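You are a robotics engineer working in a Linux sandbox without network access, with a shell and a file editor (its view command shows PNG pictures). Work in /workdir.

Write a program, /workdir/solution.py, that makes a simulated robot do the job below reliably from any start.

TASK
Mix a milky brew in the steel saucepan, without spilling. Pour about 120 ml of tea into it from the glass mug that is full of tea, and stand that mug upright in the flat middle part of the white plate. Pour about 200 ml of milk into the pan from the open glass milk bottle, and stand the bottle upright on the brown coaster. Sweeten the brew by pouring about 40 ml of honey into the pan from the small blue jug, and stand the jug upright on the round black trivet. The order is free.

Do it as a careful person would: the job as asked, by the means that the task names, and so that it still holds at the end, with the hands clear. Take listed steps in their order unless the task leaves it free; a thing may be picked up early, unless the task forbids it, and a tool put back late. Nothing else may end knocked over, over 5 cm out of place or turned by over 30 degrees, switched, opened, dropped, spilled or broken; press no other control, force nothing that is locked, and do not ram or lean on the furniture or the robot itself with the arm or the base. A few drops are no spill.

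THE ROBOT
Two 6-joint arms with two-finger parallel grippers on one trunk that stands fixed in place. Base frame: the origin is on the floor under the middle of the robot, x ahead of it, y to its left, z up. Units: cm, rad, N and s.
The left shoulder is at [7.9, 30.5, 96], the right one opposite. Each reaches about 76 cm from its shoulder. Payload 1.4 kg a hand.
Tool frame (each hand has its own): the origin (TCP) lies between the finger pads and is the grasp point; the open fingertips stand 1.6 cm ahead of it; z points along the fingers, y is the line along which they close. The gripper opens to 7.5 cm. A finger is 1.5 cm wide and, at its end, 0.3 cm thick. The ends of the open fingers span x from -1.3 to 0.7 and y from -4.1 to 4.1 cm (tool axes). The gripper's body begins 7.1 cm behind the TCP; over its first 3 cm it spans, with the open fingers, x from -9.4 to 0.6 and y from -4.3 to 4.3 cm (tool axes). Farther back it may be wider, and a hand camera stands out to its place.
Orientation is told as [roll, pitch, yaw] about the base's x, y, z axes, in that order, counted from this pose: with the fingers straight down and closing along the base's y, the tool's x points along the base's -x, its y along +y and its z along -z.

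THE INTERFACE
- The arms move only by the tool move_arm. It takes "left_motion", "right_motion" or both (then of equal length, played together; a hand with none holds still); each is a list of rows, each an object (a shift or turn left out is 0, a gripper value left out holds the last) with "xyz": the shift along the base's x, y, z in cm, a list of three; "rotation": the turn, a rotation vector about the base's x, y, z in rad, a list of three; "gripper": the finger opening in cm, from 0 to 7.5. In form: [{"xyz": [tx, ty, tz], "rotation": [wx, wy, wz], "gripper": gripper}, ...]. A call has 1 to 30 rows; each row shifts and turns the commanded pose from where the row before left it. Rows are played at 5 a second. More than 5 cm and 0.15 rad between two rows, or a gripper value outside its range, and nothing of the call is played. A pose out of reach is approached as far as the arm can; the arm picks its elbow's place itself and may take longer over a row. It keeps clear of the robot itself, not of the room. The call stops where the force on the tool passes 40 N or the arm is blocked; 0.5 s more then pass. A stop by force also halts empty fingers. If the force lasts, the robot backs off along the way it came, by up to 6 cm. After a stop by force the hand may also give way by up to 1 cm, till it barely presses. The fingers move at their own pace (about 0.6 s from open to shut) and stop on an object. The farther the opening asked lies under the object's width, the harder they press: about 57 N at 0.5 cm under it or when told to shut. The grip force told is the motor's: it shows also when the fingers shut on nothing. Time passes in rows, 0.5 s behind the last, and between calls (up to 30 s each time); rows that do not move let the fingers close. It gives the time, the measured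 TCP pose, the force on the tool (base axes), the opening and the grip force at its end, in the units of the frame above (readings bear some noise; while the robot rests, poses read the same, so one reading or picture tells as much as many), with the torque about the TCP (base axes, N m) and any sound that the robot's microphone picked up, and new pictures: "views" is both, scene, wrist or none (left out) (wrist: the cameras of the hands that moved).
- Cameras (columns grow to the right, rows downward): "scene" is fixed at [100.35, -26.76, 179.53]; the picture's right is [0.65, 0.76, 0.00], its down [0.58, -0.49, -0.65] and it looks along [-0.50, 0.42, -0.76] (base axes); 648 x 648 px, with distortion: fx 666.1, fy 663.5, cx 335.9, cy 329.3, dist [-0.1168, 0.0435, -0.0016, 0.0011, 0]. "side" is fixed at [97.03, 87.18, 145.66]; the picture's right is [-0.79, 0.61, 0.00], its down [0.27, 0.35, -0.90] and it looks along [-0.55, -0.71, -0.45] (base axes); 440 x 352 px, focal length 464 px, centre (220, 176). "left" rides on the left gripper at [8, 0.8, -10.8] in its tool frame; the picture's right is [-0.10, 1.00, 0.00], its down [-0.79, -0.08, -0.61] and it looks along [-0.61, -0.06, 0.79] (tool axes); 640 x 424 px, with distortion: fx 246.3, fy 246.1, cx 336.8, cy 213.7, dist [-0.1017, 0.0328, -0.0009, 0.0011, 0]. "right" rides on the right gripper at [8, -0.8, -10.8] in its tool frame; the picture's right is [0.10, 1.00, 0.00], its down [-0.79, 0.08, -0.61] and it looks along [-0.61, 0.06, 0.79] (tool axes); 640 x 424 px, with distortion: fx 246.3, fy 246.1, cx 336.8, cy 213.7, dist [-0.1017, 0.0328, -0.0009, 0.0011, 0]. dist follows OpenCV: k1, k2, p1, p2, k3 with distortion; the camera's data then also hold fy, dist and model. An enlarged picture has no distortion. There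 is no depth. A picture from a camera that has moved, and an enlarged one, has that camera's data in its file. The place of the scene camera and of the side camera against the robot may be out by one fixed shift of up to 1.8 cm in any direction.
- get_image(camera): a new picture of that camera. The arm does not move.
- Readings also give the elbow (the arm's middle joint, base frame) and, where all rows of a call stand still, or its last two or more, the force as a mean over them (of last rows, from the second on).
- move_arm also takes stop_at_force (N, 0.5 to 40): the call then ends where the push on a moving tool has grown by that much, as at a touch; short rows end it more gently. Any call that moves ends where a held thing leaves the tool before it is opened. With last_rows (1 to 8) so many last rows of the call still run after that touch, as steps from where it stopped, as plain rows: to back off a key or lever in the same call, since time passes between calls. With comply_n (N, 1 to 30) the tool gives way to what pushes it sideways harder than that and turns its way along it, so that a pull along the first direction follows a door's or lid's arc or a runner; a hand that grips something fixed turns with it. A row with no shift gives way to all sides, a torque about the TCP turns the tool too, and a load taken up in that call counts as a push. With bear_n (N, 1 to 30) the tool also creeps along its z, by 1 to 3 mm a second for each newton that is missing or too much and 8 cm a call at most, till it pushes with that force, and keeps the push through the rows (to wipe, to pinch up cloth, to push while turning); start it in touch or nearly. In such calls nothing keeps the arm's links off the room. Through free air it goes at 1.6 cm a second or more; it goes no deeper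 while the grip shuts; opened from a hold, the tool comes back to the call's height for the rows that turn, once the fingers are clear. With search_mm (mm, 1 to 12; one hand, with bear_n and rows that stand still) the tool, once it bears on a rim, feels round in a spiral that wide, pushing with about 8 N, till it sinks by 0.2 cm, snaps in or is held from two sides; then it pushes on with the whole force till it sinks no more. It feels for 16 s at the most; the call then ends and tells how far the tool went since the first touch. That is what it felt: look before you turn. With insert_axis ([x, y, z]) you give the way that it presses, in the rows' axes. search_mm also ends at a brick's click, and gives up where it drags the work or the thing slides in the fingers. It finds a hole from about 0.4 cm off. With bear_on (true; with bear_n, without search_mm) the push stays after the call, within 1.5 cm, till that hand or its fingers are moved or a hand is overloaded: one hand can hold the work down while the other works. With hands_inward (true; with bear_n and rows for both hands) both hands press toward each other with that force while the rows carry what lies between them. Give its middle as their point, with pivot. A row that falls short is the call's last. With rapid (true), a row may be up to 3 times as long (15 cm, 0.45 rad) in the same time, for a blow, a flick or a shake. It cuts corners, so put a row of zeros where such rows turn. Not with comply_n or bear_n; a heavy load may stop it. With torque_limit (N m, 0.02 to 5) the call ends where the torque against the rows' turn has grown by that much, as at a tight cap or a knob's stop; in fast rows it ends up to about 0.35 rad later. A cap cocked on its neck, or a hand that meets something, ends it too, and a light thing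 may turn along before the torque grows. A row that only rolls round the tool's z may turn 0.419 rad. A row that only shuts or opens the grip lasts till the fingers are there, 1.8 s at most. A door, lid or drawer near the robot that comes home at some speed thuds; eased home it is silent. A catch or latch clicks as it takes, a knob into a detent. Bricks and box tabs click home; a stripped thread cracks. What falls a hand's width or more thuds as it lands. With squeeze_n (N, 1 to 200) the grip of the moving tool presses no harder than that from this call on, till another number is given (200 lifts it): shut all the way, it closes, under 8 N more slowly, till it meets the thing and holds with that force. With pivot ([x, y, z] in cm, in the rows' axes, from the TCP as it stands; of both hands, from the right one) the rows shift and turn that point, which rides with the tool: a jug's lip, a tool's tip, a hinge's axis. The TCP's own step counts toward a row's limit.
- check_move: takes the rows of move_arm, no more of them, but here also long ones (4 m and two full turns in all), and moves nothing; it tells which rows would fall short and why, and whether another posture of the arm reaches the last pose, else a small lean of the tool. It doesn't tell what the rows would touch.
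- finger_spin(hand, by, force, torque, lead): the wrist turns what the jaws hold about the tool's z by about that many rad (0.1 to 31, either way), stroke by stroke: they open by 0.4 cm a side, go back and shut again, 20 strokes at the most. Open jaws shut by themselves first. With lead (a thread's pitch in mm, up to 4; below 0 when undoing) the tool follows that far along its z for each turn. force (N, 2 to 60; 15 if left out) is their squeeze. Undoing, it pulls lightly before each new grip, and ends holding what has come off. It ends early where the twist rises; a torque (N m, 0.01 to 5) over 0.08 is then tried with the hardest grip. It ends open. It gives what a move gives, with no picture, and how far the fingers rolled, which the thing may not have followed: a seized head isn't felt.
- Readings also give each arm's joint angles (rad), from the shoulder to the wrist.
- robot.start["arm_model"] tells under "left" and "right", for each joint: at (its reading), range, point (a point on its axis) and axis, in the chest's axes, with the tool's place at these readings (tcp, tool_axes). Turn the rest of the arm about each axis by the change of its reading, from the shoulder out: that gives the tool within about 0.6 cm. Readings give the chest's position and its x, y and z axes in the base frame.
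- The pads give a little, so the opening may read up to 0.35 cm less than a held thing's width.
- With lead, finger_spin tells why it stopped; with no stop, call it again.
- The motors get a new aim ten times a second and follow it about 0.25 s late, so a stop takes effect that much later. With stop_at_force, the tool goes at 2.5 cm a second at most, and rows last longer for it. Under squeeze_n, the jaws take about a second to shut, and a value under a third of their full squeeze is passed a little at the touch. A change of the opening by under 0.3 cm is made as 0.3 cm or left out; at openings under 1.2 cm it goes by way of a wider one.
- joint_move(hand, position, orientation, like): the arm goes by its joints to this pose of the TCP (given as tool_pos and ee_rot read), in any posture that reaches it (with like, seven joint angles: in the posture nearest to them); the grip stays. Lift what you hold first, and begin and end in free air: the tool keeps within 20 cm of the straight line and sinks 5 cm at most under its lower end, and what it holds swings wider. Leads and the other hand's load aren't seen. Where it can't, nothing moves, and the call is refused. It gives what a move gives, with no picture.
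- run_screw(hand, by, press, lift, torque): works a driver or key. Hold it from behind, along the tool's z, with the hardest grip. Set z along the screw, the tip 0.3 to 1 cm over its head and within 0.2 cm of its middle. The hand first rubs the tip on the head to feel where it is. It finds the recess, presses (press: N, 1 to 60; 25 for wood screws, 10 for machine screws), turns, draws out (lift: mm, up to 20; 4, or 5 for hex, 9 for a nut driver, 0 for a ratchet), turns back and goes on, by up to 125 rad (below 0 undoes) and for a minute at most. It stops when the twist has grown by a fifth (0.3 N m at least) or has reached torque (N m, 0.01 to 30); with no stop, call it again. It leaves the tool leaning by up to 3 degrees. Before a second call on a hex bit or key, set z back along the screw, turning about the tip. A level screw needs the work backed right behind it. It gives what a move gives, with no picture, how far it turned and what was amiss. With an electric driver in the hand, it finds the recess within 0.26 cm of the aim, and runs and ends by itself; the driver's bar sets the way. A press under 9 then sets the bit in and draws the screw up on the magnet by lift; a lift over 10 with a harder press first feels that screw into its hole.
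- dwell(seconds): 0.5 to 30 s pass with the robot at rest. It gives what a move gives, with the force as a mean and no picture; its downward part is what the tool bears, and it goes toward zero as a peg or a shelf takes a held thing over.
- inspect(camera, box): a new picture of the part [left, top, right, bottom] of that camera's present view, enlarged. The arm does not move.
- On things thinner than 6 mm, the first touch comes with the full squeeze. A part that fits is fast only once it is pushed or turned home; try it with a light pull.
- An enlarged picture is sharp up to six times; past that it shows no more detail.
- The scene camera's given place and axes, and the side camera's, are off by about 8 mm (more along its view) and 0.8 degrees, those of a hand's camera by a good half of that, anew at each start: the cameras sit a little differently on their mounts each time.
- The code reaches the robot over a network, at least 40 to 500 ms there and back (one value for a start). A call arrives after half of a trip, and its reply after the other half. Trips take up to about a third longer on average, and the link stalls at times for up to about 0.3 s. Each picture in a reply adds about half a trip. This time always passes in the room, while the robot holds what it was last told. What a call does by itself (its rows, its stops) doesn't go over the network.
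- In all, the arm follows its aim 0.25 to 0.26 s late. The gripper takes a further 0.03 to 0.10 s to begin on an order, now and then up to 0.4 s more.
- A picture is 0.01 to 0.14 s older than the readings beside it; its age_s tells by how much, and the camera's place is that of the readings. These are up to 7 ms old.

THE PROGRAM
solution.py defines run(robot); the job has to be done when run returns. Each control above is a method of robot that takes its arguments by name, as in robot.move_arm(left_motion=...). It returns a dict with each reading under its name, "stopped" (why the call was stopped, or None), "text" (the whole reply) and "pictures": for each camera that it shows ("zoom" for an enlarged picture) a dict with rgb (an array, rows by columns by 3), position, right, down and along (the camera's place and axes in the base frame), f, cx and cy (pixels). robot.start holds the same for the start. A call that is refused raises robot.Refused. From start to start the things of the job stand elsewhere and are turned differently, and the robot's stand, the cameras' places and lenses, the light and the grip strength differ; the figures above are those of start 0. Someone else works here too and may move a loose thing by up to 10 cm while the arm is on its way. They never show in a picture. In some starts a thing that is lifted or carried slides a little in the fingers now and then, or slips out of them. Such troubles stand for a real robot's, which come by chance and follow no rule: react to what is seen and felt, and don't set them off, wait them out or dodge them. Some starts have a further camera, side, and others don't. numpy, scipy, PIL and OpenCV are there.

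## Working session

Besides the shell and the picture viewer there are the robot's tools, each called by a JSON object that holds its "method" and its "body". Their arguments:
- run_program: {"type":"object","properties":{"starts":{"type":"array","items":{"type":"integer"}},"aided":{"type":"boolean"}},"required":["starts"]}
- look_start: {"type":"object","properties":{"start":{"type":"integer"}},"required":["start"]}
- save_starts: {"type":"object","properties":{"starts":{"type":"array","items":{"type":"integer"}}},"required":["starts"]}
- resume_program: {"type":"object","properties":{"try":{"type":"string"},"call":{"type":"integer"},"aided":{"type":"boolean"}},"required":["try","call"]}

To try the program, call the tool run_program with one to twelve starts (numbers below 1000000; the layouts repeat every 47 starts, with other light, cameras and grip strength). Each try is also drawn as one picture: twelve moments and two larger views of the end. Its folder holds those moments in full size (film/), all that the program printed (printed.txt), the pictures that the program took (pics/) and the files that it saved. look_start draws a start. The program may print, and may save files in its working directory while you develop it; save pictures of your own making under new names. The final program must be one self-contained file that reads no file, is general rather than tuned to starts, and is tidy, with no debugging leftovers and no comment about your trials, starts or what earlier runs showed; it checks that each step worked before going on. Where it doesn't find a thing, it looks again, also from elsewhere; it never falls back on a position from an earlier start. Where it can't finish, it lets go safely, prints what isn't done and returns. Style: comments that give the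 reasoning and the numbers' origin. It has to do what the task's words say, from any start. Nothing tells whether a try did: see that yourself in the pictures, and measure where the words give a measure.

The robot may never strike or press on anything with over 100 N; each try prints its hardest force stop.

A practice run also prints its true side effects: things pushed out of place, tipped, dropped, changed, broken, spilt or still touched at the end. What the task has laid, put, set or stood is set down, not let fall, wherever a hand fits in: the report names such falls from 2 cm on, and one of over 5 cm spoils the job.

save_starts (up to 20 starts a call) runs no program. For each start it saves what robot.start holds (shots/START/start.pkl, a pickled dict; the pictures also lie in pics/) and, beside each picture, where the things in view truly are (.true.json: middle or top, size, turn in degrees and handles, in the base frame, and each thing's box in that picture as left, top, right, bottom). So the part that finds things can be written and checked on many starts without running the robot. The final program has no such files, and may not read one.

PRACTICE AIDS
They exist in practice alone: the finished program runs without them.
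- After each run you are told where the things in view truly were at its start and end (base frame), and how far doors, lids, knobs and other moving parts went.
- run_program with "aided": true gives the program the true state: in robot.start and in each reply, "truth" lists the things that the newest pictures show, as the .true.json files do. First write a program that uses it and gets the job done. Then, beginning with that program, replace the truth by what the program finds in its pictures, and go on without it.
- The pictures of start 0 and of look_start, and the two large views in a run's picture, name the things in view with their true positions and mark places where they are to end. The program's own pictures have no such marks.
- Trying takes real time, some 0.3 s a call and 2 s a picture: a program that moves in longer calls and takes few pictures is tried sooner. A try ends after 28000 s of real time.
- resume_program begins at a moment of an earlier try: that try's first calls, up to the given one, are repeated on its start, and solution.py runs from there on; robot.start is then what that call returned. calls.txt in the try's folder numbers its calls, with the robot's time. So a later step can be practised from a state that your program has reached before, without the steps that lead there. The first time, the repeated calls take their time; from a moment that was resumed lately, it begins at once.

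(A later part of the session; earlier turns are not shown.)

```bash
cd /workdir; ls; wc -l src/*.py dev/*.py; cat src/a_head.py src/b_arm.py
```

```text
dev
pics
runs
shots
solution.py
src
start0
viz
    98 src/a_head.py
   117 src/b_arm.py
   213 src/c_shapes.py
   324 src/d_vision.py
   245 src/e_plan.py
   144 src/f_robot.py
    13 dev/common.py
   106 dev/lib0.py
    19 dev/mont.py
    11 dev/p1.py
    18 dev/p2.py
    15 dev/rect.py
    29 dev/show.py
  1141 dev/sol.py
    43 dev/spy.py
    22 dev/t1.py
    29 dev/t2.py
    29 dev/t3.py
    19 dev/t4.py
    26 dev/t5.py
    33 dev/t6.py
    15 dev/t7.py
    28 dev/t8.py
    10 dev/truthmap.py
   101 dev/vis0.py
  2848 total
"""Pours tea, milk and honey into the saucepan and stands each vessel on its mat."""

import itertools
from typing import NamedTuple

import cv2
import numpy as np
from scipy.integrate import cumulative_trapezoid
from scipy.interpolate import PchipInterpolator
from scipy.ndimage import distance_transform_edt
from scipy.optimize import least_squares
from scipy.spatial.transform import Rotation, Slerp

DEG = np.pi / 180
UP = np.array([0.0, 0.0, 1.0])
COUNTER = 90.0  # height of the worktop, cm


class Trouble(Exception):
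    """A step did not work out."""


# ---------------------------------------------------------------- geometry

def unit(v):
    return v / (np.linalg.norm(v, axis=-1, keepdims=True) + 1e-12)


def turn(axis, angle=1.0):
    """Rotation matrices about `axis` by `angle` times its length (both may be arrays)."""
    vec = np.asarray(axis, float) * np.asarray(angle, float)[..., None]
    return Rotation.from_rotvec(vec.reshape(-1, 3)).as_matrix().reshape(vec.shape + (3,))


def turn_vector(R):
    return Rotation.from_matrix(R).as_rotvec()


def heading(azimuth):
    a = np.asarray(azimuth, float)
    return np.stack([np.cos(a), np.sin(a), 0 * a], -1)


def azimuth_of(v):
    return np.arctan2(v[..., 1], v[..., 0])


def wrap(angle):
    return (angle + np.pi) % (2 * np.pi) - np.pi


def spline(points, count):
    """`count` evenly spaced points on a smooth curve through the given ones."""
    points = np.array(points, float)
    run = np.r_[0, np.cumsum(np.linalg.norm(np.diff(points, axis=0), axis=1))]
    return PchipInterpolator(run, points)(np.linspace(0, run[-1], count))


class Pose(NamedTuple):
    """Position and axes of a frame; either may hold a stack of them."""
    p: np.ndarray
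    R: np.ndarray

    def __matmul__(self, other):
        return Pose(self.p + (self.R @ other.p[..., None])[..., 0], self.R @ other.R)

    def inverse(self):
        back = np.swapaxes(self.R, -1, -2)
        return Pose(-(back @ self.p[..., None])[..., 0], back)

    def carry(self, points):
        """Points (n, 3) of this frame in the outer one."""
        return self.p[..., None, :] + points @ np.swapaxes(self.R, -1, -2)

    def shifted(self, by):
        return Pose(self.p + by, self.R)

    def full(self):
        """The same with both members spread to one stack shape."""
        shape = np.broadcast_shapes(self.p.shape[:-1], self.R.shape[:-2])
        return Pose(np.broadcast_to(self.p, shape + (3,)), np.broadcast_to(self.R, shape + (3, 3)))

    def at(self, index):
        p, R = self.full()
        return Pose(p[index], R[index])


def upright(position, yaw=0.0):
    return Pose(np.asarray(position, float), turn(UP, yaw))


def chain(*paths):
    """Poses and stacks of poses joined into one stack."""
    paths = [path.full() for path in paths]
    return Pose(np.vstack([path.p.reshape(-1, 3) for path in paths]),
                np.vstack([path.R.reshape(-1, 3, 3) for path in paths]))


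# ---------------------------------------------------------------- the arm's build
# Lengths and limits are those of robot.start["arm_model"] with its joints turned to zero.

SIDE = {"left": 1.0, "right": -1.0}
UPPER_ARM, FOREARM, FOREARM_BEND, WRIST_LINK = 26.4, 25.22, 0.240, 7.4
WRIST = np.array([-4.4, 0.0, -16.63])  # where the last two joint axes cross, tool frame
LIMITS = np.array([[-2.5, -1.536, 0.035, -1.536, -1.536, -2.059],
                   [2.5, 2.059, 3.054, 1.536, 1.536, 2.059]])
OPEN = 7.5


def shoulder(hand):
    """The point of the first joint's axis at shoulder height."""
    return np.array([6.0, 30.0 * SIDE[hand], 96.0])


def tool_axes(azimuth, pitch):
    """Fingers toward `azimuth`, `pitch` below the level, closing level, camera underneath."""
    return turn(UP, azimuth) @ turn([0, 1, 0], np.pi / 2 + pitch)


def posture(hand, tool):
    """Inverse kinematics. Gives the room left to the arm's limits (cm; below zero the pose is
    out of reach) and the centres of balls that cover the arm from the wrist to the shoulder."""
    p, R = tool.full()
    wrist = p + R @ WRIST - shoulder(hand)
    swing = azimuth_of(wrist)
    M = turn(UP, -swing) @ R
    pitch = np.arctan2(M[..., 0, 2], M[..., 2, 2]) % (2 * np.pi)
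    radius = np.hypot(wrist[..., 0], wrist[..., 1])
    x, z = radius - 2 - WRIST_LINK * np.sin(pitch), wrist[..., 2] - WRIST_LINK * np.cos(pitch)
    span = np.hypot(x, z)
    bend = np.arccos(np.clip((span ** 2 - UPPER_ARM ** 2 - FOREARM ** 2) / (2 * UPPER_ARM * FOREARM), -1, 1))
    lift = np.arctan2(x, z) - np.arctan2(FOREARM * np.sin(bend), UPPER_ARM + FOREARM * np.cos(bend))
    elbow = bend + FOREARM_BEND
    angles = np.stack([swing, lift, elbow, pitch - lift - elbow, np.arcsin(np.clip(-M[..., 1, 2], -1, 1)),
                       np.arctan2(M[..., 1, 0], M[..., 1, 1])], -1)
    # A joint's room counts as the way that a point 15 cm from its axis could still go. With the
    # wrist under 9 cm from the first axis, that joint would have to whip round.
    room = 15 * np.minimum(angles - LIMITS[0], LIMITS[1] - angles).min(-1)
    room = np.minimum.reduce([room, 1.5 * (UPPER_ARM + FOREARM - span), radius - 9])

    def in_plane(out, up):
        return shoulder(hand) + heading(swing) * out[..., None] + UP * up[..., None]

    at_elbow = in_plane(2 + UPPER_ARM * np.sin(lift), UPPER_ARM * np.cos(lift))
    at_wrist = in_plane(2 + x, z)
    yaw_motor = in_plane(radius - 6 * np.cos(pitch), wrist[..., 2] + 6 * np.sin(pitch))
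    balls = [yaw_motor] + [at_wrist + (at_elbow - at_wrist) * t for t in np.linspace(0, 1, 6)]
    balls += [at_elbow + (shoulder(hand) - at_elbow) * t for t in (0.25, 0.5, 0.75)]
    return room, np.stack(balls, -2)


ARM_BALL = 3.8  # radius of those balls


def hand_balls(hand, opening):
    """Balls (x, y, z, radius; tool frame) that cover the hand, measured in pictures of it.
    The fingers are triangular plates that thicken from 0.3 cm at the tip to 2.3 cm."""
    balls = []
    for z, top, thick in [(1.2, -0.7, 0.4), (0, -1.8, 0.5), (-1.2, -2.7, 0.7), (-2.4, -3.5, 1.1),
                          (-3.8, -4.9, 1.6), (-5.8, -8.5, 2.3)]:
        r = thick / 2
        for x in np.linspace(0.7 - r, top + r, int((0.7 - top) / (1 + r)) + 2):
            balls += [(x, side * (opening / 2 + r), z, r) for side in (-1, 1)]
    balls += [(x, y, -8.1, 1.0) for x in np.linspace(-0.4, -8.4, 5) for y in np.linspace(-3.3, 3.3, 5)]
    balls += [(-4.4, 0, z, 3.0) for z in (-11.5, -14.5, -17.5, -20.5)]
    balls += [(x, 0.09 * x * SIDE[hand], -11.9, 0.7) for x in (0, 1.6, 3.2, 4.8, 6.4)]  # camera stalk
    balls += [(8.65, 0.8 * SIDE[hand], -11.6, 1.5)]  # camera
    return np.array(balls)


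def sweep(hand, start, end, count=12):
    """Tool poses from `start` to `end` on an arc about the shoulder. Two poses that hold a
    vessel upright differ by a turn about the vertical, so it stays upright between them."""
    t = np.linspace(0, 1, count)
    polar, axes = [], []
    for pose in (start, end):
        wrist = pose.p + pose.R @ WRIST - shoulder(hand)
        polar.append(np.array([azimuth_of(wrist), np.hypot(*wrist[:2]), wrist[2]]))
        axes.append(turn(UP, -polar[-1][0]) @ pose.R)
    swing, radius, height = (polar[0] + (polar[1] - polar[0]) * t[:, None]).T
    R = turn(UP, swing) @ turn(turn_vector(axes[1] @ axes[0].T), t) @ axes[0]
    return Pose(shoulder(hand) + heading(swing) * radius[:, None] + UP * height[:, None] - R @ WRIST, R)


def line(start, end, count=6):
    """Tool poses on the straight line from `start` to `end`."""
    t = np.linspace(0, 1, count)
    return Pose(start.p + (end.p - start.p) * t[:, None], turn(turn_vector(end.R @ start.R.T), t) @ start.R)


def placed(balls, pose):
    """Balls (x, y, z, radius) of a frame in the outer one."""
    centres = pose.carry(balls[:, :3])
    return np.concatenate([centres, np.broadcast_to(balls[:, 3:], centres.shape[:-1] + (1,))], -1)


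def arm_screens(hand, tool, opening):
    """Balls that hide what the arm hides, grown a little to close the gaps between them."""
    links = posture(hand, tool)[1]
    links = np.concatenate([links, np.full(links.shape[:-1] + (1,), ARM_BALL + 1)], -1)
    return np.concatenate([links, placed(hand_balls(hand, opening) + [0, 0, 0, 0.45], tool)], -2)


def hanging(hand, swing):
    """The arm folded behind the worktop's edge with its fingers down, swung outward by `swing`."""
    swing *= SIDE[hand]
    return Pose(shoulder(hand) + 20 * heading(swing) + 4 * UP, tool_axes(swing, 90 * DEG))


def lookout(hand):
    """High over the worktop's edge, from where the hand's camera overlooks all within reach."""
    swing = -8 * DEG * SIDE[hand]
    return Pose(shoulder(hand) + 24 * heading(swing) + 18 * UP, tool_axes(swing, 52 * DEG))
```

```bash
cd /workdir; cat src/c_shapes.py
```

```text
# ---------------------------------------------------------------- the things' shapes

def circle(z, radius, count):
    return heading((np.arange(count) + 0.5) * 2 * np.pi / count) * radius + z * UP


class Shape:
    """A body of revolution about z, with its origin under its foot and its handle toward x.

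    wall:   (z, radius) up the outside.
    rings:  edges that run round it, as (z, radius, roundness, part). The edge is the outline of a
            torus with that minor radius: its outer one, or its inner one if the value is negative.
            `part` tells whether "all" of it shows or only the "near" or "far" half.
    handle: (radius, z) along the handle's middle; `girth` is its half thickness and half width.
    spout:  how far the rim is drawn out opposite the handle, and over what angle.
    inside: (z, radius) up the cavity.
    patch:  (z, radius) of circles that lie in its plainly coloured part.
    colour: that part's usual colour and how much it varies, as View.colour tells it.
    """

    def __init__(self, wall, rings, patch, colour, glass=False, flat=False,
                 handle=None, girth=None, spout=None, inside=None):
        self.wall, self.rings, self.glass, self.flat = spline(wall, 40), rings, glass, flat
        self.patch, self.colour = np.vstack([circle(z, r, 7) for z, r in patch]), np.array(colour)
        self.handle = None if handle is None else spline(handle, 20)
        self.girth, self.spout = girth, spout
        self.inside = None if inside is None else spline(inside, 60)
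        self.height = max([self.wall[-1, 0]] + [z + abs(round_) for z, _, round_, _ in rings])
        self.width = self.wall[:, 1].max()
        self._distances = self._distance_table()

    def radius(self, z):
        return np.interp(z, *self.wall.T)

    def _distance_table(self):
        """Signed distance to the body over (radius, z), in steps of 1 mm."""
        r, z = np.meshgrid(np.arange(0, 30, 0.1), np.arange(0, 40, 0.1), indexing="ij")
        solid = (r <= self.radius(z)) & (z <= self.height)
        return (distance_transform_edt(~solid) - distance_transform_edt(solid)) * 0.1

    def handle_gap(self, points):
        """Distance of points (in the shape's frame) from the handle."""
        if self.handle is None:
            return np.full(points.shape[:-1], 99.0)
        thick, wide = self.girth
        flat = ((points[..., None, ::2] - self.handle) ** 2).sum(-1).min(-1)
        return np.sqrt(flat + np.maximum(np.abs(points[..., 1]) - (wide - thick), 0) ** 2) - thick

    def body_gap(self, points):
        i = np.minimum(np.hypot(points[..., 0], points[..., 1]) * 10 + 0.5, 299).astype(int)
        return self._distances[i, np.clip(points[..., 2] * 10 + 0.5, 0, 399).astype(int)]

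    def gap(self, points):
        gap = self.body_gap(points)
        if self.handle is not None:
            near = (np.abs(points[..., 1]) < 9) & (points[..., 0] > 0)
            gap[near] = np.minimum(gap[near], self.handle_gap(points[near]))
        return gap

    def balls(self):
        """Points of the surface, about 2 cm apart, in the form of hand_balls."""
        heights = np.linspace(0, self.height, int(self.height / 2) + 2)
        points = np.vstack([circle(z, self.radius(z), int(3 * self.radius(z))) for z in heights])
        balls = np.c_[points, np.zeros(len(points))]
        if self.handle is not None:
            balls = np.vstack([balls, [(r, 0, z, self.girth[1]) for r, z in self.handle[1::2]]])
        return balls

    def outline(self, eye, body=True, handle=True):
        """Points and tangents of the edges seen from `eye`, all in the shape's frame."""
        parts = []
        if body:
            parts += ([] if self.flat else self._sides(eye)) + [self._ring(eye, *ring) for ring in self.rings]
        if handle and self.handle is not None:
            middle = np.insert(self.handle, 1, 0, axis=1)
            along = unit(np.gradient(middle, axis=0))
            across = unit(np.cross(along, middle - eye))
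            half = np.hypot(self.girth[0] * np.hypot(across[:, 0], across[:, 2]), self.girth[1] * across[:, 1])
            parts += [(middle + side * half[:, None] * across, along) for side in (-1, 1)]
        points, tangents = (np.vstack(column) for column in zip(*parts))
        seen = np.ones(len(points), bool)
        if not self.flat:
            rays = points[:, None] + unit(eye - points)[:, None] * np.arange(0.5, 20, 0.5)[:, None]
            hidden = ((self.body_gap(rays) < -0.25) & (rays[..., 2] > 0)).any(1)
            from_above = (points[:, 2] > self.height - 0.6) & (eye[2] > self.height)
            seen = ~hidden | from_above | (self.glass & (points[:, 2] > self.height - 2.5))
        self.last_groups = np.concatenate([np.full(len(a), i) for i, (a, b) in enumerate(parts)])[seen]  # DEV
        return points[seen], unit(tangents[seen])

    def _sides(self, eye):
        """The two lines along which sight grazes the wall."""
        # As many points as keep them about as far apart in the picture as those of the rings.
        length = np.ptp(self.wall[:, 0]) * np.hypot(*eye[:2]) / np.linalg.norm(eye - self.height / 2 * UP)
        z = np.linspace(*self.wall[[0, -1], 0], int(9 * length / self.width) + 2)
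        r, slope = self.radius(z), (self.radius(z + 0.1) - self.radius(z - 0.1)) / 0.2
        cosine = (r + slope * (eye[2] - z)) / np.hypot(*eye[:2])
        z, r, slope, cosine = (column[np.abs(cosine) < 0.97] for column in (z, r, slope, cosine))
        parts = []
        for side in (-1, 1):
            out = heading(azimuth_of(eye) + side * np.arccos(cosine))
            points = out * r[:, None] + z[:, None] * UP
            plain = (z < self.height - 2.3) | (out[:, 0] > -0.6) | (self.spout is None)
            parts.append((points[plain], np.cross(out - slope[:, None] * UP, points - eye)[plain]))
        return parts

    def _ring(self, eye, z, r, roundness, part):
        points = circle(z, r, int(56 * r / self.width))
        if self.spout and z > self.height / 2:
            points[:, :2] *= 1 + self.spout_bulge(azimuth_of(points))[:, None] / r
        along = np.roll(points, -1, 0) - np.roll(points, 1, 0)
        across = unit(np.cross(along, eye - points)) * np.sign(eye[2] - z)
        near = points[:, :2] @ eye[:2] > r * r
        shown = {"all": near | True, "near": near, "far": ~near}[part]
        return (points + roundness * across)[shown], along[shown]

    def volume(self, level):
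        """What the cavity holds up to that level, ml."""
        z, r = self.inside.T
        return np.interp(level, z, cumulative_trapezoid(np.pi * r ** 2, z, initial=0))

    def retained(self, tilts, lip):
        """What stays in it at those tilts toward the lip: in each slice, the part of the circle
        that lies below the level plane through the lip."""
        z, r = self.inside.T
        edge = np.clip((np.hypot(*lip[:2]) - (lip[2] - z) / np.tan(np.asarray(tilts))[..., None]) / r, -1, 1)
        return np.trapezoid(r ** 2 * (np.arccos(edge) - edge * np.sqrt(1 - edge ** 2)), z)

    def lip(self, azimuth):
        """The point of the rim that way."""
        z, r = self.inside[-1]
        return heading(azimuth) * (r + self.spout_bulge(azimuth)) + z * UP

    def spout_bulge(self, azimuth):
        out, angle = self.spout or (0, 1)
        return out * np.exp(-(wrap(azimuth - np.pi) / angle) ** 2)


SHAPES = {
    "mug": Shape(
        wall=[(0.3, 3.2), (3, 3.18), (5, 3.22), (8, 3.42), (10, 3.68), (11.9, 4.0)],
        rings=[(11.95, 3.86, 0.14, "all"), (0.3, 2.9, 0.3, "near")], glass=True,
        patch=[(2, 1.8), (4, 1.8), (6, 1.8)], colour=[(-0.65, 0.07, -0.02), (0.25, 0.14, 0.05)],
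        handle=[(3.9, 9.4), (5.4, 9.45), (6.0, 9.0), (5.8, 7.3), (4.95, 5.5), (3.5, 4.7)], girth=(0.4, 0.6),
        inside=[(0.6, 2.9), (3, 2.92), (5, 2.96), (8, 3.16), (10, 3.42), (12.1, 3.75)]),
    "bottle": Shape(
        wall=[(0.8, 3.6), (8, 3.6), (10.1, 3.38), (13.2, 2.62), (16.3, 1.88), (18.6, 1.85)],
        rings=[(18.6, 1.65, 0.2, "all"), (17.1, 1.9, 0.12, "near"), (0.7, 2.9, 0.7, "near")], glass=True,
        patch=[(9.0, 1.2), (9.7, 2.0)], colour=[(0.42, -0.15, 0.04), (0.2, 0.09, 0.04)],
        inside=[(0.6, 3.0), (1.2, 3.35), (8, 3.35), (10.1, 3.13), (13.2, 2.37), (16.3, 1.6), (18.8, 1.5)]),
    "jug": Shape(
        wall=[(0.4, 2.8), (1.5, 3.3), (3.4, 3.75), (5.5, 3.42), (7.75, 2.98), (9.7, 3.08)],
        rings=[(9.8, 2.92, 0.17, "all"), (0.4, 2.35, 0.4, "near")], spout=(0.85, 0.42),
        patch=[(1.5, 2.2), (3, 2.8), (5, 2.2)], colour=[(-0.55, -0.62, -0.08), (0.45, 0.17, 0.06)],
        handle=[(3.3, 8.25), (4.6, 8.7), (6.2, 8.1), (7.08, 6.4), (6.5, 4.5), (5.2, 3.1), (4, 2.6)], girth=(0.43, 0.62),
        inside=[(0.5, 2.5), (1.5, 2.97), (3.4, 3.42), (5.5, 3.1), (7.75, 2.66), (10, 2.78)]),
    "pan": Shape(
        wall=[(1.0, 8.2), (2, 8.5), (4, 8.65), (8.2, 8.8)], rings=[(8.6, 9.33, 0.07, "all"), (8.3, 9.0, -0.3, "all")],
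        patch=[(8, 4), (8, 7)], colour=[(-0.25, -0.16, 0.02), (0.5, 0.09, 0.04)],
        handle=[(9.3, 7.5), (13.3, 8.7), (16, 9.6), (20, 10.6), (27, 11.5)], girth=(0.85, 1.2)),
    "plate": Shape(
        wall=[(0, 6), (1.7, 10)], rings=[(1.75, 9.85, 0.15, "all")], flat=True,
        patch=[(1.2, 6), (1.5, 8.5)], colour=[(0.29, -0.08, -0.01), (0.14, 0.07, 0.04)]),
    "coaster": Shape(
        wall=[(0, 5), (0.6, 5)], rings=[(0.5, 4.9, 0.1, "far"), (0.1, 4.9, 0.1, "near")], flat=True,
        patch=[(0.6, 2.5), (0.6, 4)], colour=[(-0.06, 0.33, 0.07), (0.25, 0.09, 0.04)]),
    "trivet": Shape(
        wall=[(0, 8.5), (1.8, 8.5)], rings=[(1.4, 8.1, 0.4, "all")], flat=True,
        patch=[(1.7, 5), (1.7, 6.5), (1.7, 7.7)], colour=[(-0.42, -0.12, -0.01), (0.22, 0.08, 0.04)]),
}


class Grip(NamedTuple):
    """A way to grip a vessel across its axis."""
    height: float
    short: float    # how far the grasp point stays short of the axis
    pitches: tuple  # of the fingers below the level, degrees
    handles: tuple  # angles from the fingers' direction round to the vessel's handle, degrees
    ways: tuple     # (back, up) from where the open hand may come, and to where it may leave
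    pours: tuple    # angles from the fingers' direction round to the lip; empty if it can't pour


class Job(NamedTuple):
    liquid: str
    millilitres: float
    mat: str
    seat: float      # height at which the vessel stands on its mat
    leeway: float    # how far from the mat's middle it may be put
    steepest: float  # the largest tilt that the pour may need, degrees
    throw: float     # how far the stream arcs beyond the lip
    grips: tuple


# Mug and bottle pour to the side of the fingers: the wrist rolls, which costs no reach, and the
# weight bears on the pads instead of twisting between them.
SIDEWAYS = (90, -90, 70, -70)
JOBS = {
    # The jug's handle is in the way of such a grip. It is taken from above with its spout toward the
    # hand's camera, which then looks into it, and pours by raising the fingers. So steep a hand
    # doesn't reach far, so the jug is taken anew by a flat grip on its neck for the trivet.
    "jug": Job("honey", 40, "trivet", 1.8, 3.0, 75, 0.0, (
        Grip(8.5, 0.0, (80, 74), (0, 12, -12), ((1.0, 5.5),), (180,)),
        Grip(8.5, 0.0, (70, 55), (0, 30, -30, 180, 150, -150), ((2.5, 6.0),), ()),
        Grip(8.4, 0.0, (12, 18, 26), (0, 25, -25, 180, 160, -160), ((9.0, 3.0), (7.0, 6.0), (3.0, 7.0)), ()))),
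    # The mug's rim is wider than the hand opens, so the hand passes under it, with the handle between
    # the fingers or away from them. It stops short of the axis, or the handle would meet the palm.
    "mug": Job("tea", 120, "plate", 0.8, 0.0, 82, 1.5, (
        Grip(6.0, 0.5, (26, 30), (180, 170, -170, 160, -160, 0, 20, -20, 40, -40), ((8.5, 2.0), (7.5, 0.5)), SIDEWAYS),)),
    # The bottle is gripped on its shoulder, as its body is within 0.3 cm of the hand's opening.
    "bottle": Job("milk", 200, "coaster", 0.6, 0.0, 92, 1.5, (
        Grip(10.8, 0.0, (12, 22), tuple(range(-170, 181, 10)), ((9.0, 3.0), (7.5, 1.0)), SIDEWAYS),)),
}
```

```bash
cd /workdir; cat src/d_vision.py
```

```text
# ---------------------------------------------------------------- pictures

class View:
    """A picture with its camera. `mend` corrects the camera's given pose."""

    def __init__(self, picture, mend=None):
        axes = np.array([picture["right"], picture["down"], picture["along"]], float).T
        self.camera = Pose(np.array(picture["position"], float), axes)
        if mend is not None:
            self.camera = mend @ self.camera
        self.eye = self.camera.p
        self.rgb = picture["rgb"]
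        self.focal = np.array([picture["f"], picture.get("fy", picture["f"])])
        self.centre = np.array([picture["cx"], picture["cy"]]) - 0.5
        self.dist = picture.get("dist")
        self.size = np.array(self.rgb.shape[1::-1])
        self.screens = np.zeros((0, 4))  # balls (x, y, z, radius) that may hide things
        self.white = np.zeros(3)         # the tone that colours are counted from
        self._tones, self._edges = {}, {}

    def box_round(self, points):
        """The box, of the picture's own proportions and inside it, that holds the points."""
        pixels = self.project(points)
        low, high = np.maximum(pixels.min(0), 0), np.minimum(pixels.max(0), self.size)
        half = self.size * np.clip(((high - low) / self.size).max(), 1 / 6, 1) / 2  # sharp up to six times
        middle = np.clip((low + high) / 2, half, self.size - half)
        return [int(v) for v in np.r_[middle - half, middle + half]]

    def project(self, points):
        d = (points - self.eye) @ self.camera.R
        xy = d[..., :2] / np.maximum(d[..., 2:], 1e-3)
        if self.dist is not None:
            k1, k2, p1, p2 = self.dist[:4]
            x, y = xy[..., 0], xy[..., 1]
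            r2 = np.minimum(x * x + y * y, 4)
            gain = 1 + k1 * r2 + k2 * r2 * r2
            xy = np.stack([x * gain + 2 * p1 * x * y + p2 * (r2 + 2 * x * x),
                           y * gain + p1 * (r2 + 2 * y * y) + 2 * p2 * x * y], -1)
        return xy * self.focal + self.centre

    def scale(self, point):
        """Pixels to the cm at that point."""
        return self.focal[0] / max((point - self.eye) @ self.camera.R[:, 2], 1)

    def frames(self, pixels):
        return ((pixels > 2) & (pixels < self.size - 3)).all(-1)

    def sees(self, points):
        return self.frames(self.project(points)) & (sight_gap(self.eye, points, self.screens) > 0)

    def tone(self, blur):
        """The smoothed picture in log units, where shade and colour cast are mere offsets."""
        blur = round(blur * 4) / 4
        if blur not in self._tones:
            self._tones[blur] = cv2.GaussianBlur(np.log(self.rgb.astype(np.float32) + 15), (0, 0), blur)
        return self._tones[blur]

    def colour(self, points, blur=1.0):
        """Brightness, redness (against blue) and greenness at the points, counted from `white`."""
        tone = sample(self.tone(blur), self.project(points)) - self.white
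        return tone @ np.array([[1 / 3, 1, -0.5], [1 / 3, 0, 1], [1 / 3, -1, -0.5]])

    def edges(self, blur):
        """Per pixel (cos, sin) of twice the edge normal's angle, times the edge's distinctness.
        Summed along an outline, edges that follow it add up and clutter cancels."""
        blur = round(blur * 2) / 2
        if blur not in self._edges:
            fine = max(0.75, blur / 2)
            gy, gx = (fine * slope for slope in np.gradient(self.tone(fine), axis=(0, 1)))
            xx, yy, xy = (gx * gx).sum(-1), (gy * gy).sum(-1), (gx * gy).sum(-1)
            field = np.dstack([xx - yy, 2 * xy]) / (xx + yy + FAINT ** 2)[..., None]
            self._edges[blur] = cv2.GaussianBlur(field, (0, 0), max(0.5, 0.7 * blur))
        return self._edges[blur]

    def normals(self, points, tangents):
        """The pixels of an outline, and its normals there."""
        pixels = self.project(points)
        along = unit(self.project(points + 0.02 * tangents) - pixels)
        return pixels, along[..., ::-1] * [1, -1]

    def edge_profile(self, pixels, normals, offsets, blur):
        """How distinct (0 to 1) an edge is at each offset along each normal."""
        step = offsets[1] - offsets[0]
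        across = np.r_[offsets[0] - step, offsets, offsets[-1] + step][:, None] * normals[:, None, None]
        along = np.array([-2, 0, 2])[:, None, None] * blur * (normals[:, ::-1] * [-1, 1])[:, None, None]
        grid = pixels[:, None, None] + along + across
        tone = sample(self.tone(blur), grid).mean(1)
        slope = np.linalg.norm(tone[:, 2:] - tone[:, :-2], axis=-1) / (2 * step) * blur
        return slope ** 2 / (slope ** 2 + FAINT ** 2) * self.frames(grid[:, 1, 1:-1])


FAINT = 0.045  # slope of the tone (per blur width) that counts as half an edge; grain stays below it


def sample(image, pixels):
    flat = pixels.reshape(-1, 2).astype(np.float32)
    padded = np.resize(flat, (len(flat) // 1024 + 1, 1024, 2))
    values = cv2.remap(image, padded, None, cv2.INTER_LINEAR, borderMode=cv2.BORDER_REPLICATE)
    return values.reshape(-1, image.shape[2])[:len(flat)].reshape(pixels.shape[:-1] + image.shape[2:])


def sight_gap(eye, points, balls):
    """By how much the lines of sight to the points miss the balls (..., n, 4)."""
    rays, to_balls = points - eye, balls[..., :3] - eye
    length = np.linalg.norm(rays, axis=-1, keepdims=True)
    along = (rays / length) @ np.swapaxes(to_balls, -1, -2)
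    nearest = np.clip(along, 0, length)
    miss = np.sqrt(np.maximum((to_balls ** 2).sum(-1)[..., None, :] - 2 * along * nearest + nearest ** 2, 0))
    return (miss - balls[..., None, :, 3]).min(-1, initial=99.0)


def seen_outline(view, shape, pose, **parts):
    """The shape's outline as the view would show it, in the base frame."""
    points, tangents = shape.outline((view.eye - pose.p) @ pose.R, **parts)
    return pose.carry(points), tangents @ pose.R.T


def match(view, points, tangents, shifts, slack):
    """How well the outline follows edges at each shift, allowing it to be `slack` cm off."""
    _, normals = view.normals(points, tangents)
    double = np.c_[normals[:, 0] ** 2 - normals[:, 1] ** 2, 2 * normals[:, 0] * normals[:, 1]]
    pixels = view.project(points + shifts[:, None])
    field = sample(view.edges(np.clip(slack * view.scale(points.mean(0)), 1, 10)), pixels)
    return ((field * double).sum(-1) * view.frames(pixels)).mean(-1)


def fit(view, shape, pose, spread, reach):
    """Draws the shape's outline onto the picture's edges, from at most `reach` cm off.
    `spread` is how far the pose may be wrong (three shifts, three turns).
    Gives the pose and the share of its visible outline that lies on edges."""
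    middle = np.array([0, 0, shape.height / 2])
    stiffness, moved = 1 / (np.array(spread, float) + 1e-5) ** 2, np.zeros(6)
    scale = view.scale(pose.carry(middle)[0])
    for width in np.geomspace(reach * scale / 2, min(reach * scale / 2, max(0.05 * scale, 1.25)), 7):
        points, tangents = seen_outline(view, shape, pose)
        seen = view.sees(points)
        if seen.sum() < max(10, 0.2 * len(seen)):
            return pose, 0.0
        points, centre = points[seen], pose.carry(middle)[0]
        pixels, normals = view.normals(points, tangents[seen])
        slopes = np.stack([((view.project(points + 0.01 * e) - pixels) * normals).sum(1) / 0.01 for e in np.eye(3)], -1)
        slopes = np.hstack([slopes, np.cross(points - centre, slopes)])
        blur = float(np.clip(width / 3, 0.75, 3))
        offsets = np.arange(-3 * width, 3 * width + 1e-6, max(0.6 * blur, width / 8))
        profile, step = view.edge_profile(pixels, normals, offsets, blur), np.zeros(6)
        # Each point is drawn to the mean of the edges near it, the harder the more distinct they are.
        for narrowing in np.linspace(1, 0.58, 8):
            window = np.exp(-0.5 * ((offsets - (slopes @ step)[:, None]) / (width * narrowing)) ** 2)
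            mass = (profile * window).sum(1)
            aims = (profile * window) @ offsets / (mass + 1e-9)
            weights = mass / (mass + 0.15 * window.sum(1) + 1e-9) / (2 * width ** 2)
            step = np.linalg.solve(slopes.T @ (weights[:, None] * slopes) + np.diag(stiffness),
                                   slopes.T @ (weights * aims) - stiffness * moved)
        moved += step
        R = turn(step[3:]) @ pose.R
        pose = Pose(centre + step[:3] - R @ middle, R)
    return pose, float(np.mean([np.interp(at, offsets, row) for at, row in zip(slopes @ step, profile)]))


def grid(xs, ys, zs):
    return np.stack(np.meshgrid(xs, ys, zs, indexing="ij"), -1).reshape(-1, 3).astype(float)


def span(half, step):
    count = int(round(half / step))
    return step * np.arange(-count, count + 1)


def peaks(shifts, scores, count, apart):
    """Indices of the best scores, no two of them closer than `apart`."""
    scores, found = scores.copy(), []
    while len(found) < count and np.isfinite(scores.max()):
        found.append(scores.argmax())
        scores[np.linalg.norm(shifts - shifts[found[-1]], axis=1) < apart] = -np.inf
    return found


def likeness(view, shape, points):
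    """How well (0 to 1) the colour at each point suits the shape."""
    usual, spread = shape.colour
    off = (((view.colour(points, 1.5) - usual) / spread) ** 2).sum(-1)
    return view.frames(view.project(points)) / (1 + (off / 4) ** 2)


def judge(view, shape, pose):
    """How sure it is that the thing is there: outline (up to 1) and colour (up to 0.4)."""
    points, tangents = seen_outline(view, shape, pose, handle=not shape.glass)
    patch = pose.carry(shape.patch)
    seen, plain = view.sees(points), view.sees(patch)
    if seen.mean() < 0.25:
        return 0.0
    edges = match(view, points[seen], tangents[seen], np.zeros((1, 3)), 0.06)[0]
    return float(edges + 0.4 * (likeness(view, shape, patch[plain]).mean() if plain.any() else 0.5))


def shown(view, shape, pose):
    """The share of the thing's outline that nothing hides."""
    return view.sees(seen_outline(view, shape, pose)[0]).mean()


def handle_scores(view, shape, pose, turns):
    """How well the handle lies on edges with the thing turned by each of `turns` about its axis."""
    scores = np.zeros(len(turns))
    core = np.array([(0, 0, z, shape.radius(z)) for z in np.arange(2, shape.height - 1)])
    for i, angle in enumerate(turns):
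        turned = pose @ upright(np.zeros(3), angle)
        points, tangents = seen_outline(view, shape, turned, body=False)
        seen = view.sees(points)
        if shape.glass:  # before the glass itself, its streaks would pass for a handle
            seen &= sight_gap(view.eye, view.eye + 2 * (points - view.eye), placed(core, pose)) > 0.1
        if seen.any():
            scores[i] = match(view, points[seen], tangents[seen], np.zeros((1, 3)), 0.15)[0] * seen.sum() / 40
        if not shape.glass:
            scores[i] += 0.4 * likeness(view, shape, turned.carry(np.insert(shape.handle[5:15], 1, 0, axis=1))).mean()
    return scores


def all_round(shape):
    """Turns about the axis that move the handle's end by 0.3 cm each."""
    return np.arange(0, 2 * np.pi, 0.3 / shape.handle[:, 0].max())


def face_handle(view, shape, pose):
    """The pose turned about its axis so that its handle lies on edges."""
    if shape.handle is None:
        return pose
    turns = all_round(shape)
    return pose @ upright(np.zeros(3), turns[handle_scores(view, shape, pose, turns).argmax()])


def candidates(view, shape, tiles, shifts, slack, count, others=None):
    """The likeliest poses of the thing, best first. Each of the poses `tiles` is tried at all
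    `shifts`, which must be small enough to leave the outline much the same.
    Places that one of the things `others` takes up are left out."""
    places, scores, axes = [], [], []
    for tile in tiles:
        patch = tile.carry(shape.patch)
        # Some of the patch may be hidden, so its better half counts.
        colours = np.sort(likeness(view, shape, patch + shifts[:, None]))[:, len(patch) // 2:].mean(-1)
        likely = colours >= 0.4 * colours.max() + 1e-3
        for name, pose in (others or {}).items():
            likely &= np.linalg.norm((tile.p + shifts - pose.p)[:, :2], axis=1) > SHAPES[name].width + shape.width - 3
        if likely.any():
            points, tangents = seen_outline(view, shape, tile, handle=False)
            seen = view.sees(points) | (len(tiles) > 1)
            if seen.any():
                scores.append(match(view, points[seen], tangents[seen], shifts[likely], slack) + 0.3 * colours[likely])
                places.append(tile.p + shifts[likely])
                axes += [tile.R] * likely.sum()
    if not places:
        return []
    places, scores = np.vstack(places), np.concatenate(scores)
    return [Pose(places[i], axes[i]) for i in peaks(places, scores, count, 4 * slack)]


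def locate(view, shape, guess, across, tilt=0.07, others=None, roam=0.0, turned=False):
    """Finds the thing near a guess that is up to `across` cm and about `tilt` rad off. It may also
    have been moved `roam` cm over the worktop, or `turned`. Gives its pose and judge's verdict."""
    sight = middle_of(shape, guess) - view.eye
    distance, along = np.linalg.norm(sight), unit(sight)
    side = unit(np.cross(along, view.camera.R[:, 1]))
    across = max(across, 3.0 * (roam > 0))
    step = max(0.15, across / 10)
    shifts = grid(span(across, step), span(across, step), span(min(across, 0.1 * distance), 0.05 * distance))
    shifts = shifts @ np.array([side, np.cross(along, side), along])
    tiles = [guess.shifted(by) for by in grid(span(roam, 5), span(roam, 5), [0]) if np.hypot(*by[:2]) < roam + 3]
    best = guess, 0.0
    for pose in candidates(view, shape, tiles, shifts, 0.8 * step, 3 + 2 * (roam > 0), others):
        pose = face_handle(view, shape, pose) if turned else pose
        pose, _ = fit(view, shape, pose, [min(across, 1.0)] * 3 + [tilt, tilt, 0.15], 0.15 + 1.2 * step + 3 * tilt)
        best = max(best, (pose, judge(view, shape, pose)), key=lambda pair: pair[1])
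    return best


def middle_of(shape, pose):
    return pose.p + pose.R[..., 2] * shape.height / 2


def stood(view, shape, pose, height):
    """The seen pose made upright and slid along the line of sight to the height it stands at."""
    sight = middle_of(shape, pose) - view.eye
    middle = view.eye + sight * (height + shape.height / 2 - view.eye[2]) / sight[2]
    return upright(np.r_[middle[:2], height], azimuth_of(pose.R[:, 0]))


def resect(view, seen, things):
    """Where a hand's camera truly is among the things, from the directions in which it saw them.
    Gives the turn that mends its axes, and the shift from its given place to that among the things."""
    bearings = unit(np.array([middle_of(SHAPES[name], pose) - view.eye for name, pose in seen.items()]))
    places = np.array([middle_of(SHAPES[name], things[name]) - view.eye for name in seen])

    def misfit(x):  # in units of what each may be off: bearings 0.4 deg, the hand 4 deg, the map 3 cm, height 0.5 cm
        off = (bearings @ turn(x[:3]).T - unit(places - x[3:])) / 0.007
        return np.r_[off.ravel(), x[:3] / 0.07, x[3:] / [3.0, 3.0, 0.5]]

    x = least_squares(misfit, np.zeros(6), loss="cauchy", f_scale=1.5, x_scale=[0.02] * 3 + [1] * 3).x
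    return turn(x[:3]), x[3:]


def worktop_tone(view):
    """The median tone of the worktop, which is mostly bare."""
    points = grid(np.arange(42, 80, 2.0), np.arange(-40, 50, 2.0), [COUNTER])
    return np.median(sample(view.tone(1), view.project(points[view.sees(points)])), 0)


class Fingers:
    """The outline of the open fingers as their hand's camera sees it (tool frame)."""
    height = 0.0
    LOWER_EDGE = spline([(0.7, 3.98, 1.22), (0.7, 4.19, -0.08), (0.7, 4.55, -1.78), (0.7, 5.31, -3.58), (0.7, 6.0, -5.28)], 22)
    UPPER_EDGE = spline([(-0.68, 3.75, 1.22), (-1.83, 3.75, -0.08), (-2.79, 3.75, -1.38), (-3.57, 3.75, -2.58)], 14)

    def outline(self, eye):
        edges = [edge * [1, side, 1] for edge in (self.LOWER_EDGE, self.UPPER_EDGE) for side in (-1, 1)]
        return np.vstack(edges), unit(np.vstack([np.gradient(edge, axis=0) for edge in edges]))


def mount_error(view, tool):
    """The correction (tool frame) that makes the hand's camera see the fingers where they are."""
    shifts = grid(*[span(1.5, 0.1)] * 3)
    scores = match(view, *seen_outline(view, Fingers(), tool), shifts, 0.08) - 0.02 * (shifts ** 2).sum(1)
    seen, share = fit(view, Fingers(), tool.shifted(shifts[scores.argmax()]), [0.4] * 3 + [0.005] * 3, 0.15)
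    return seen.inverse() @ tool, share
```

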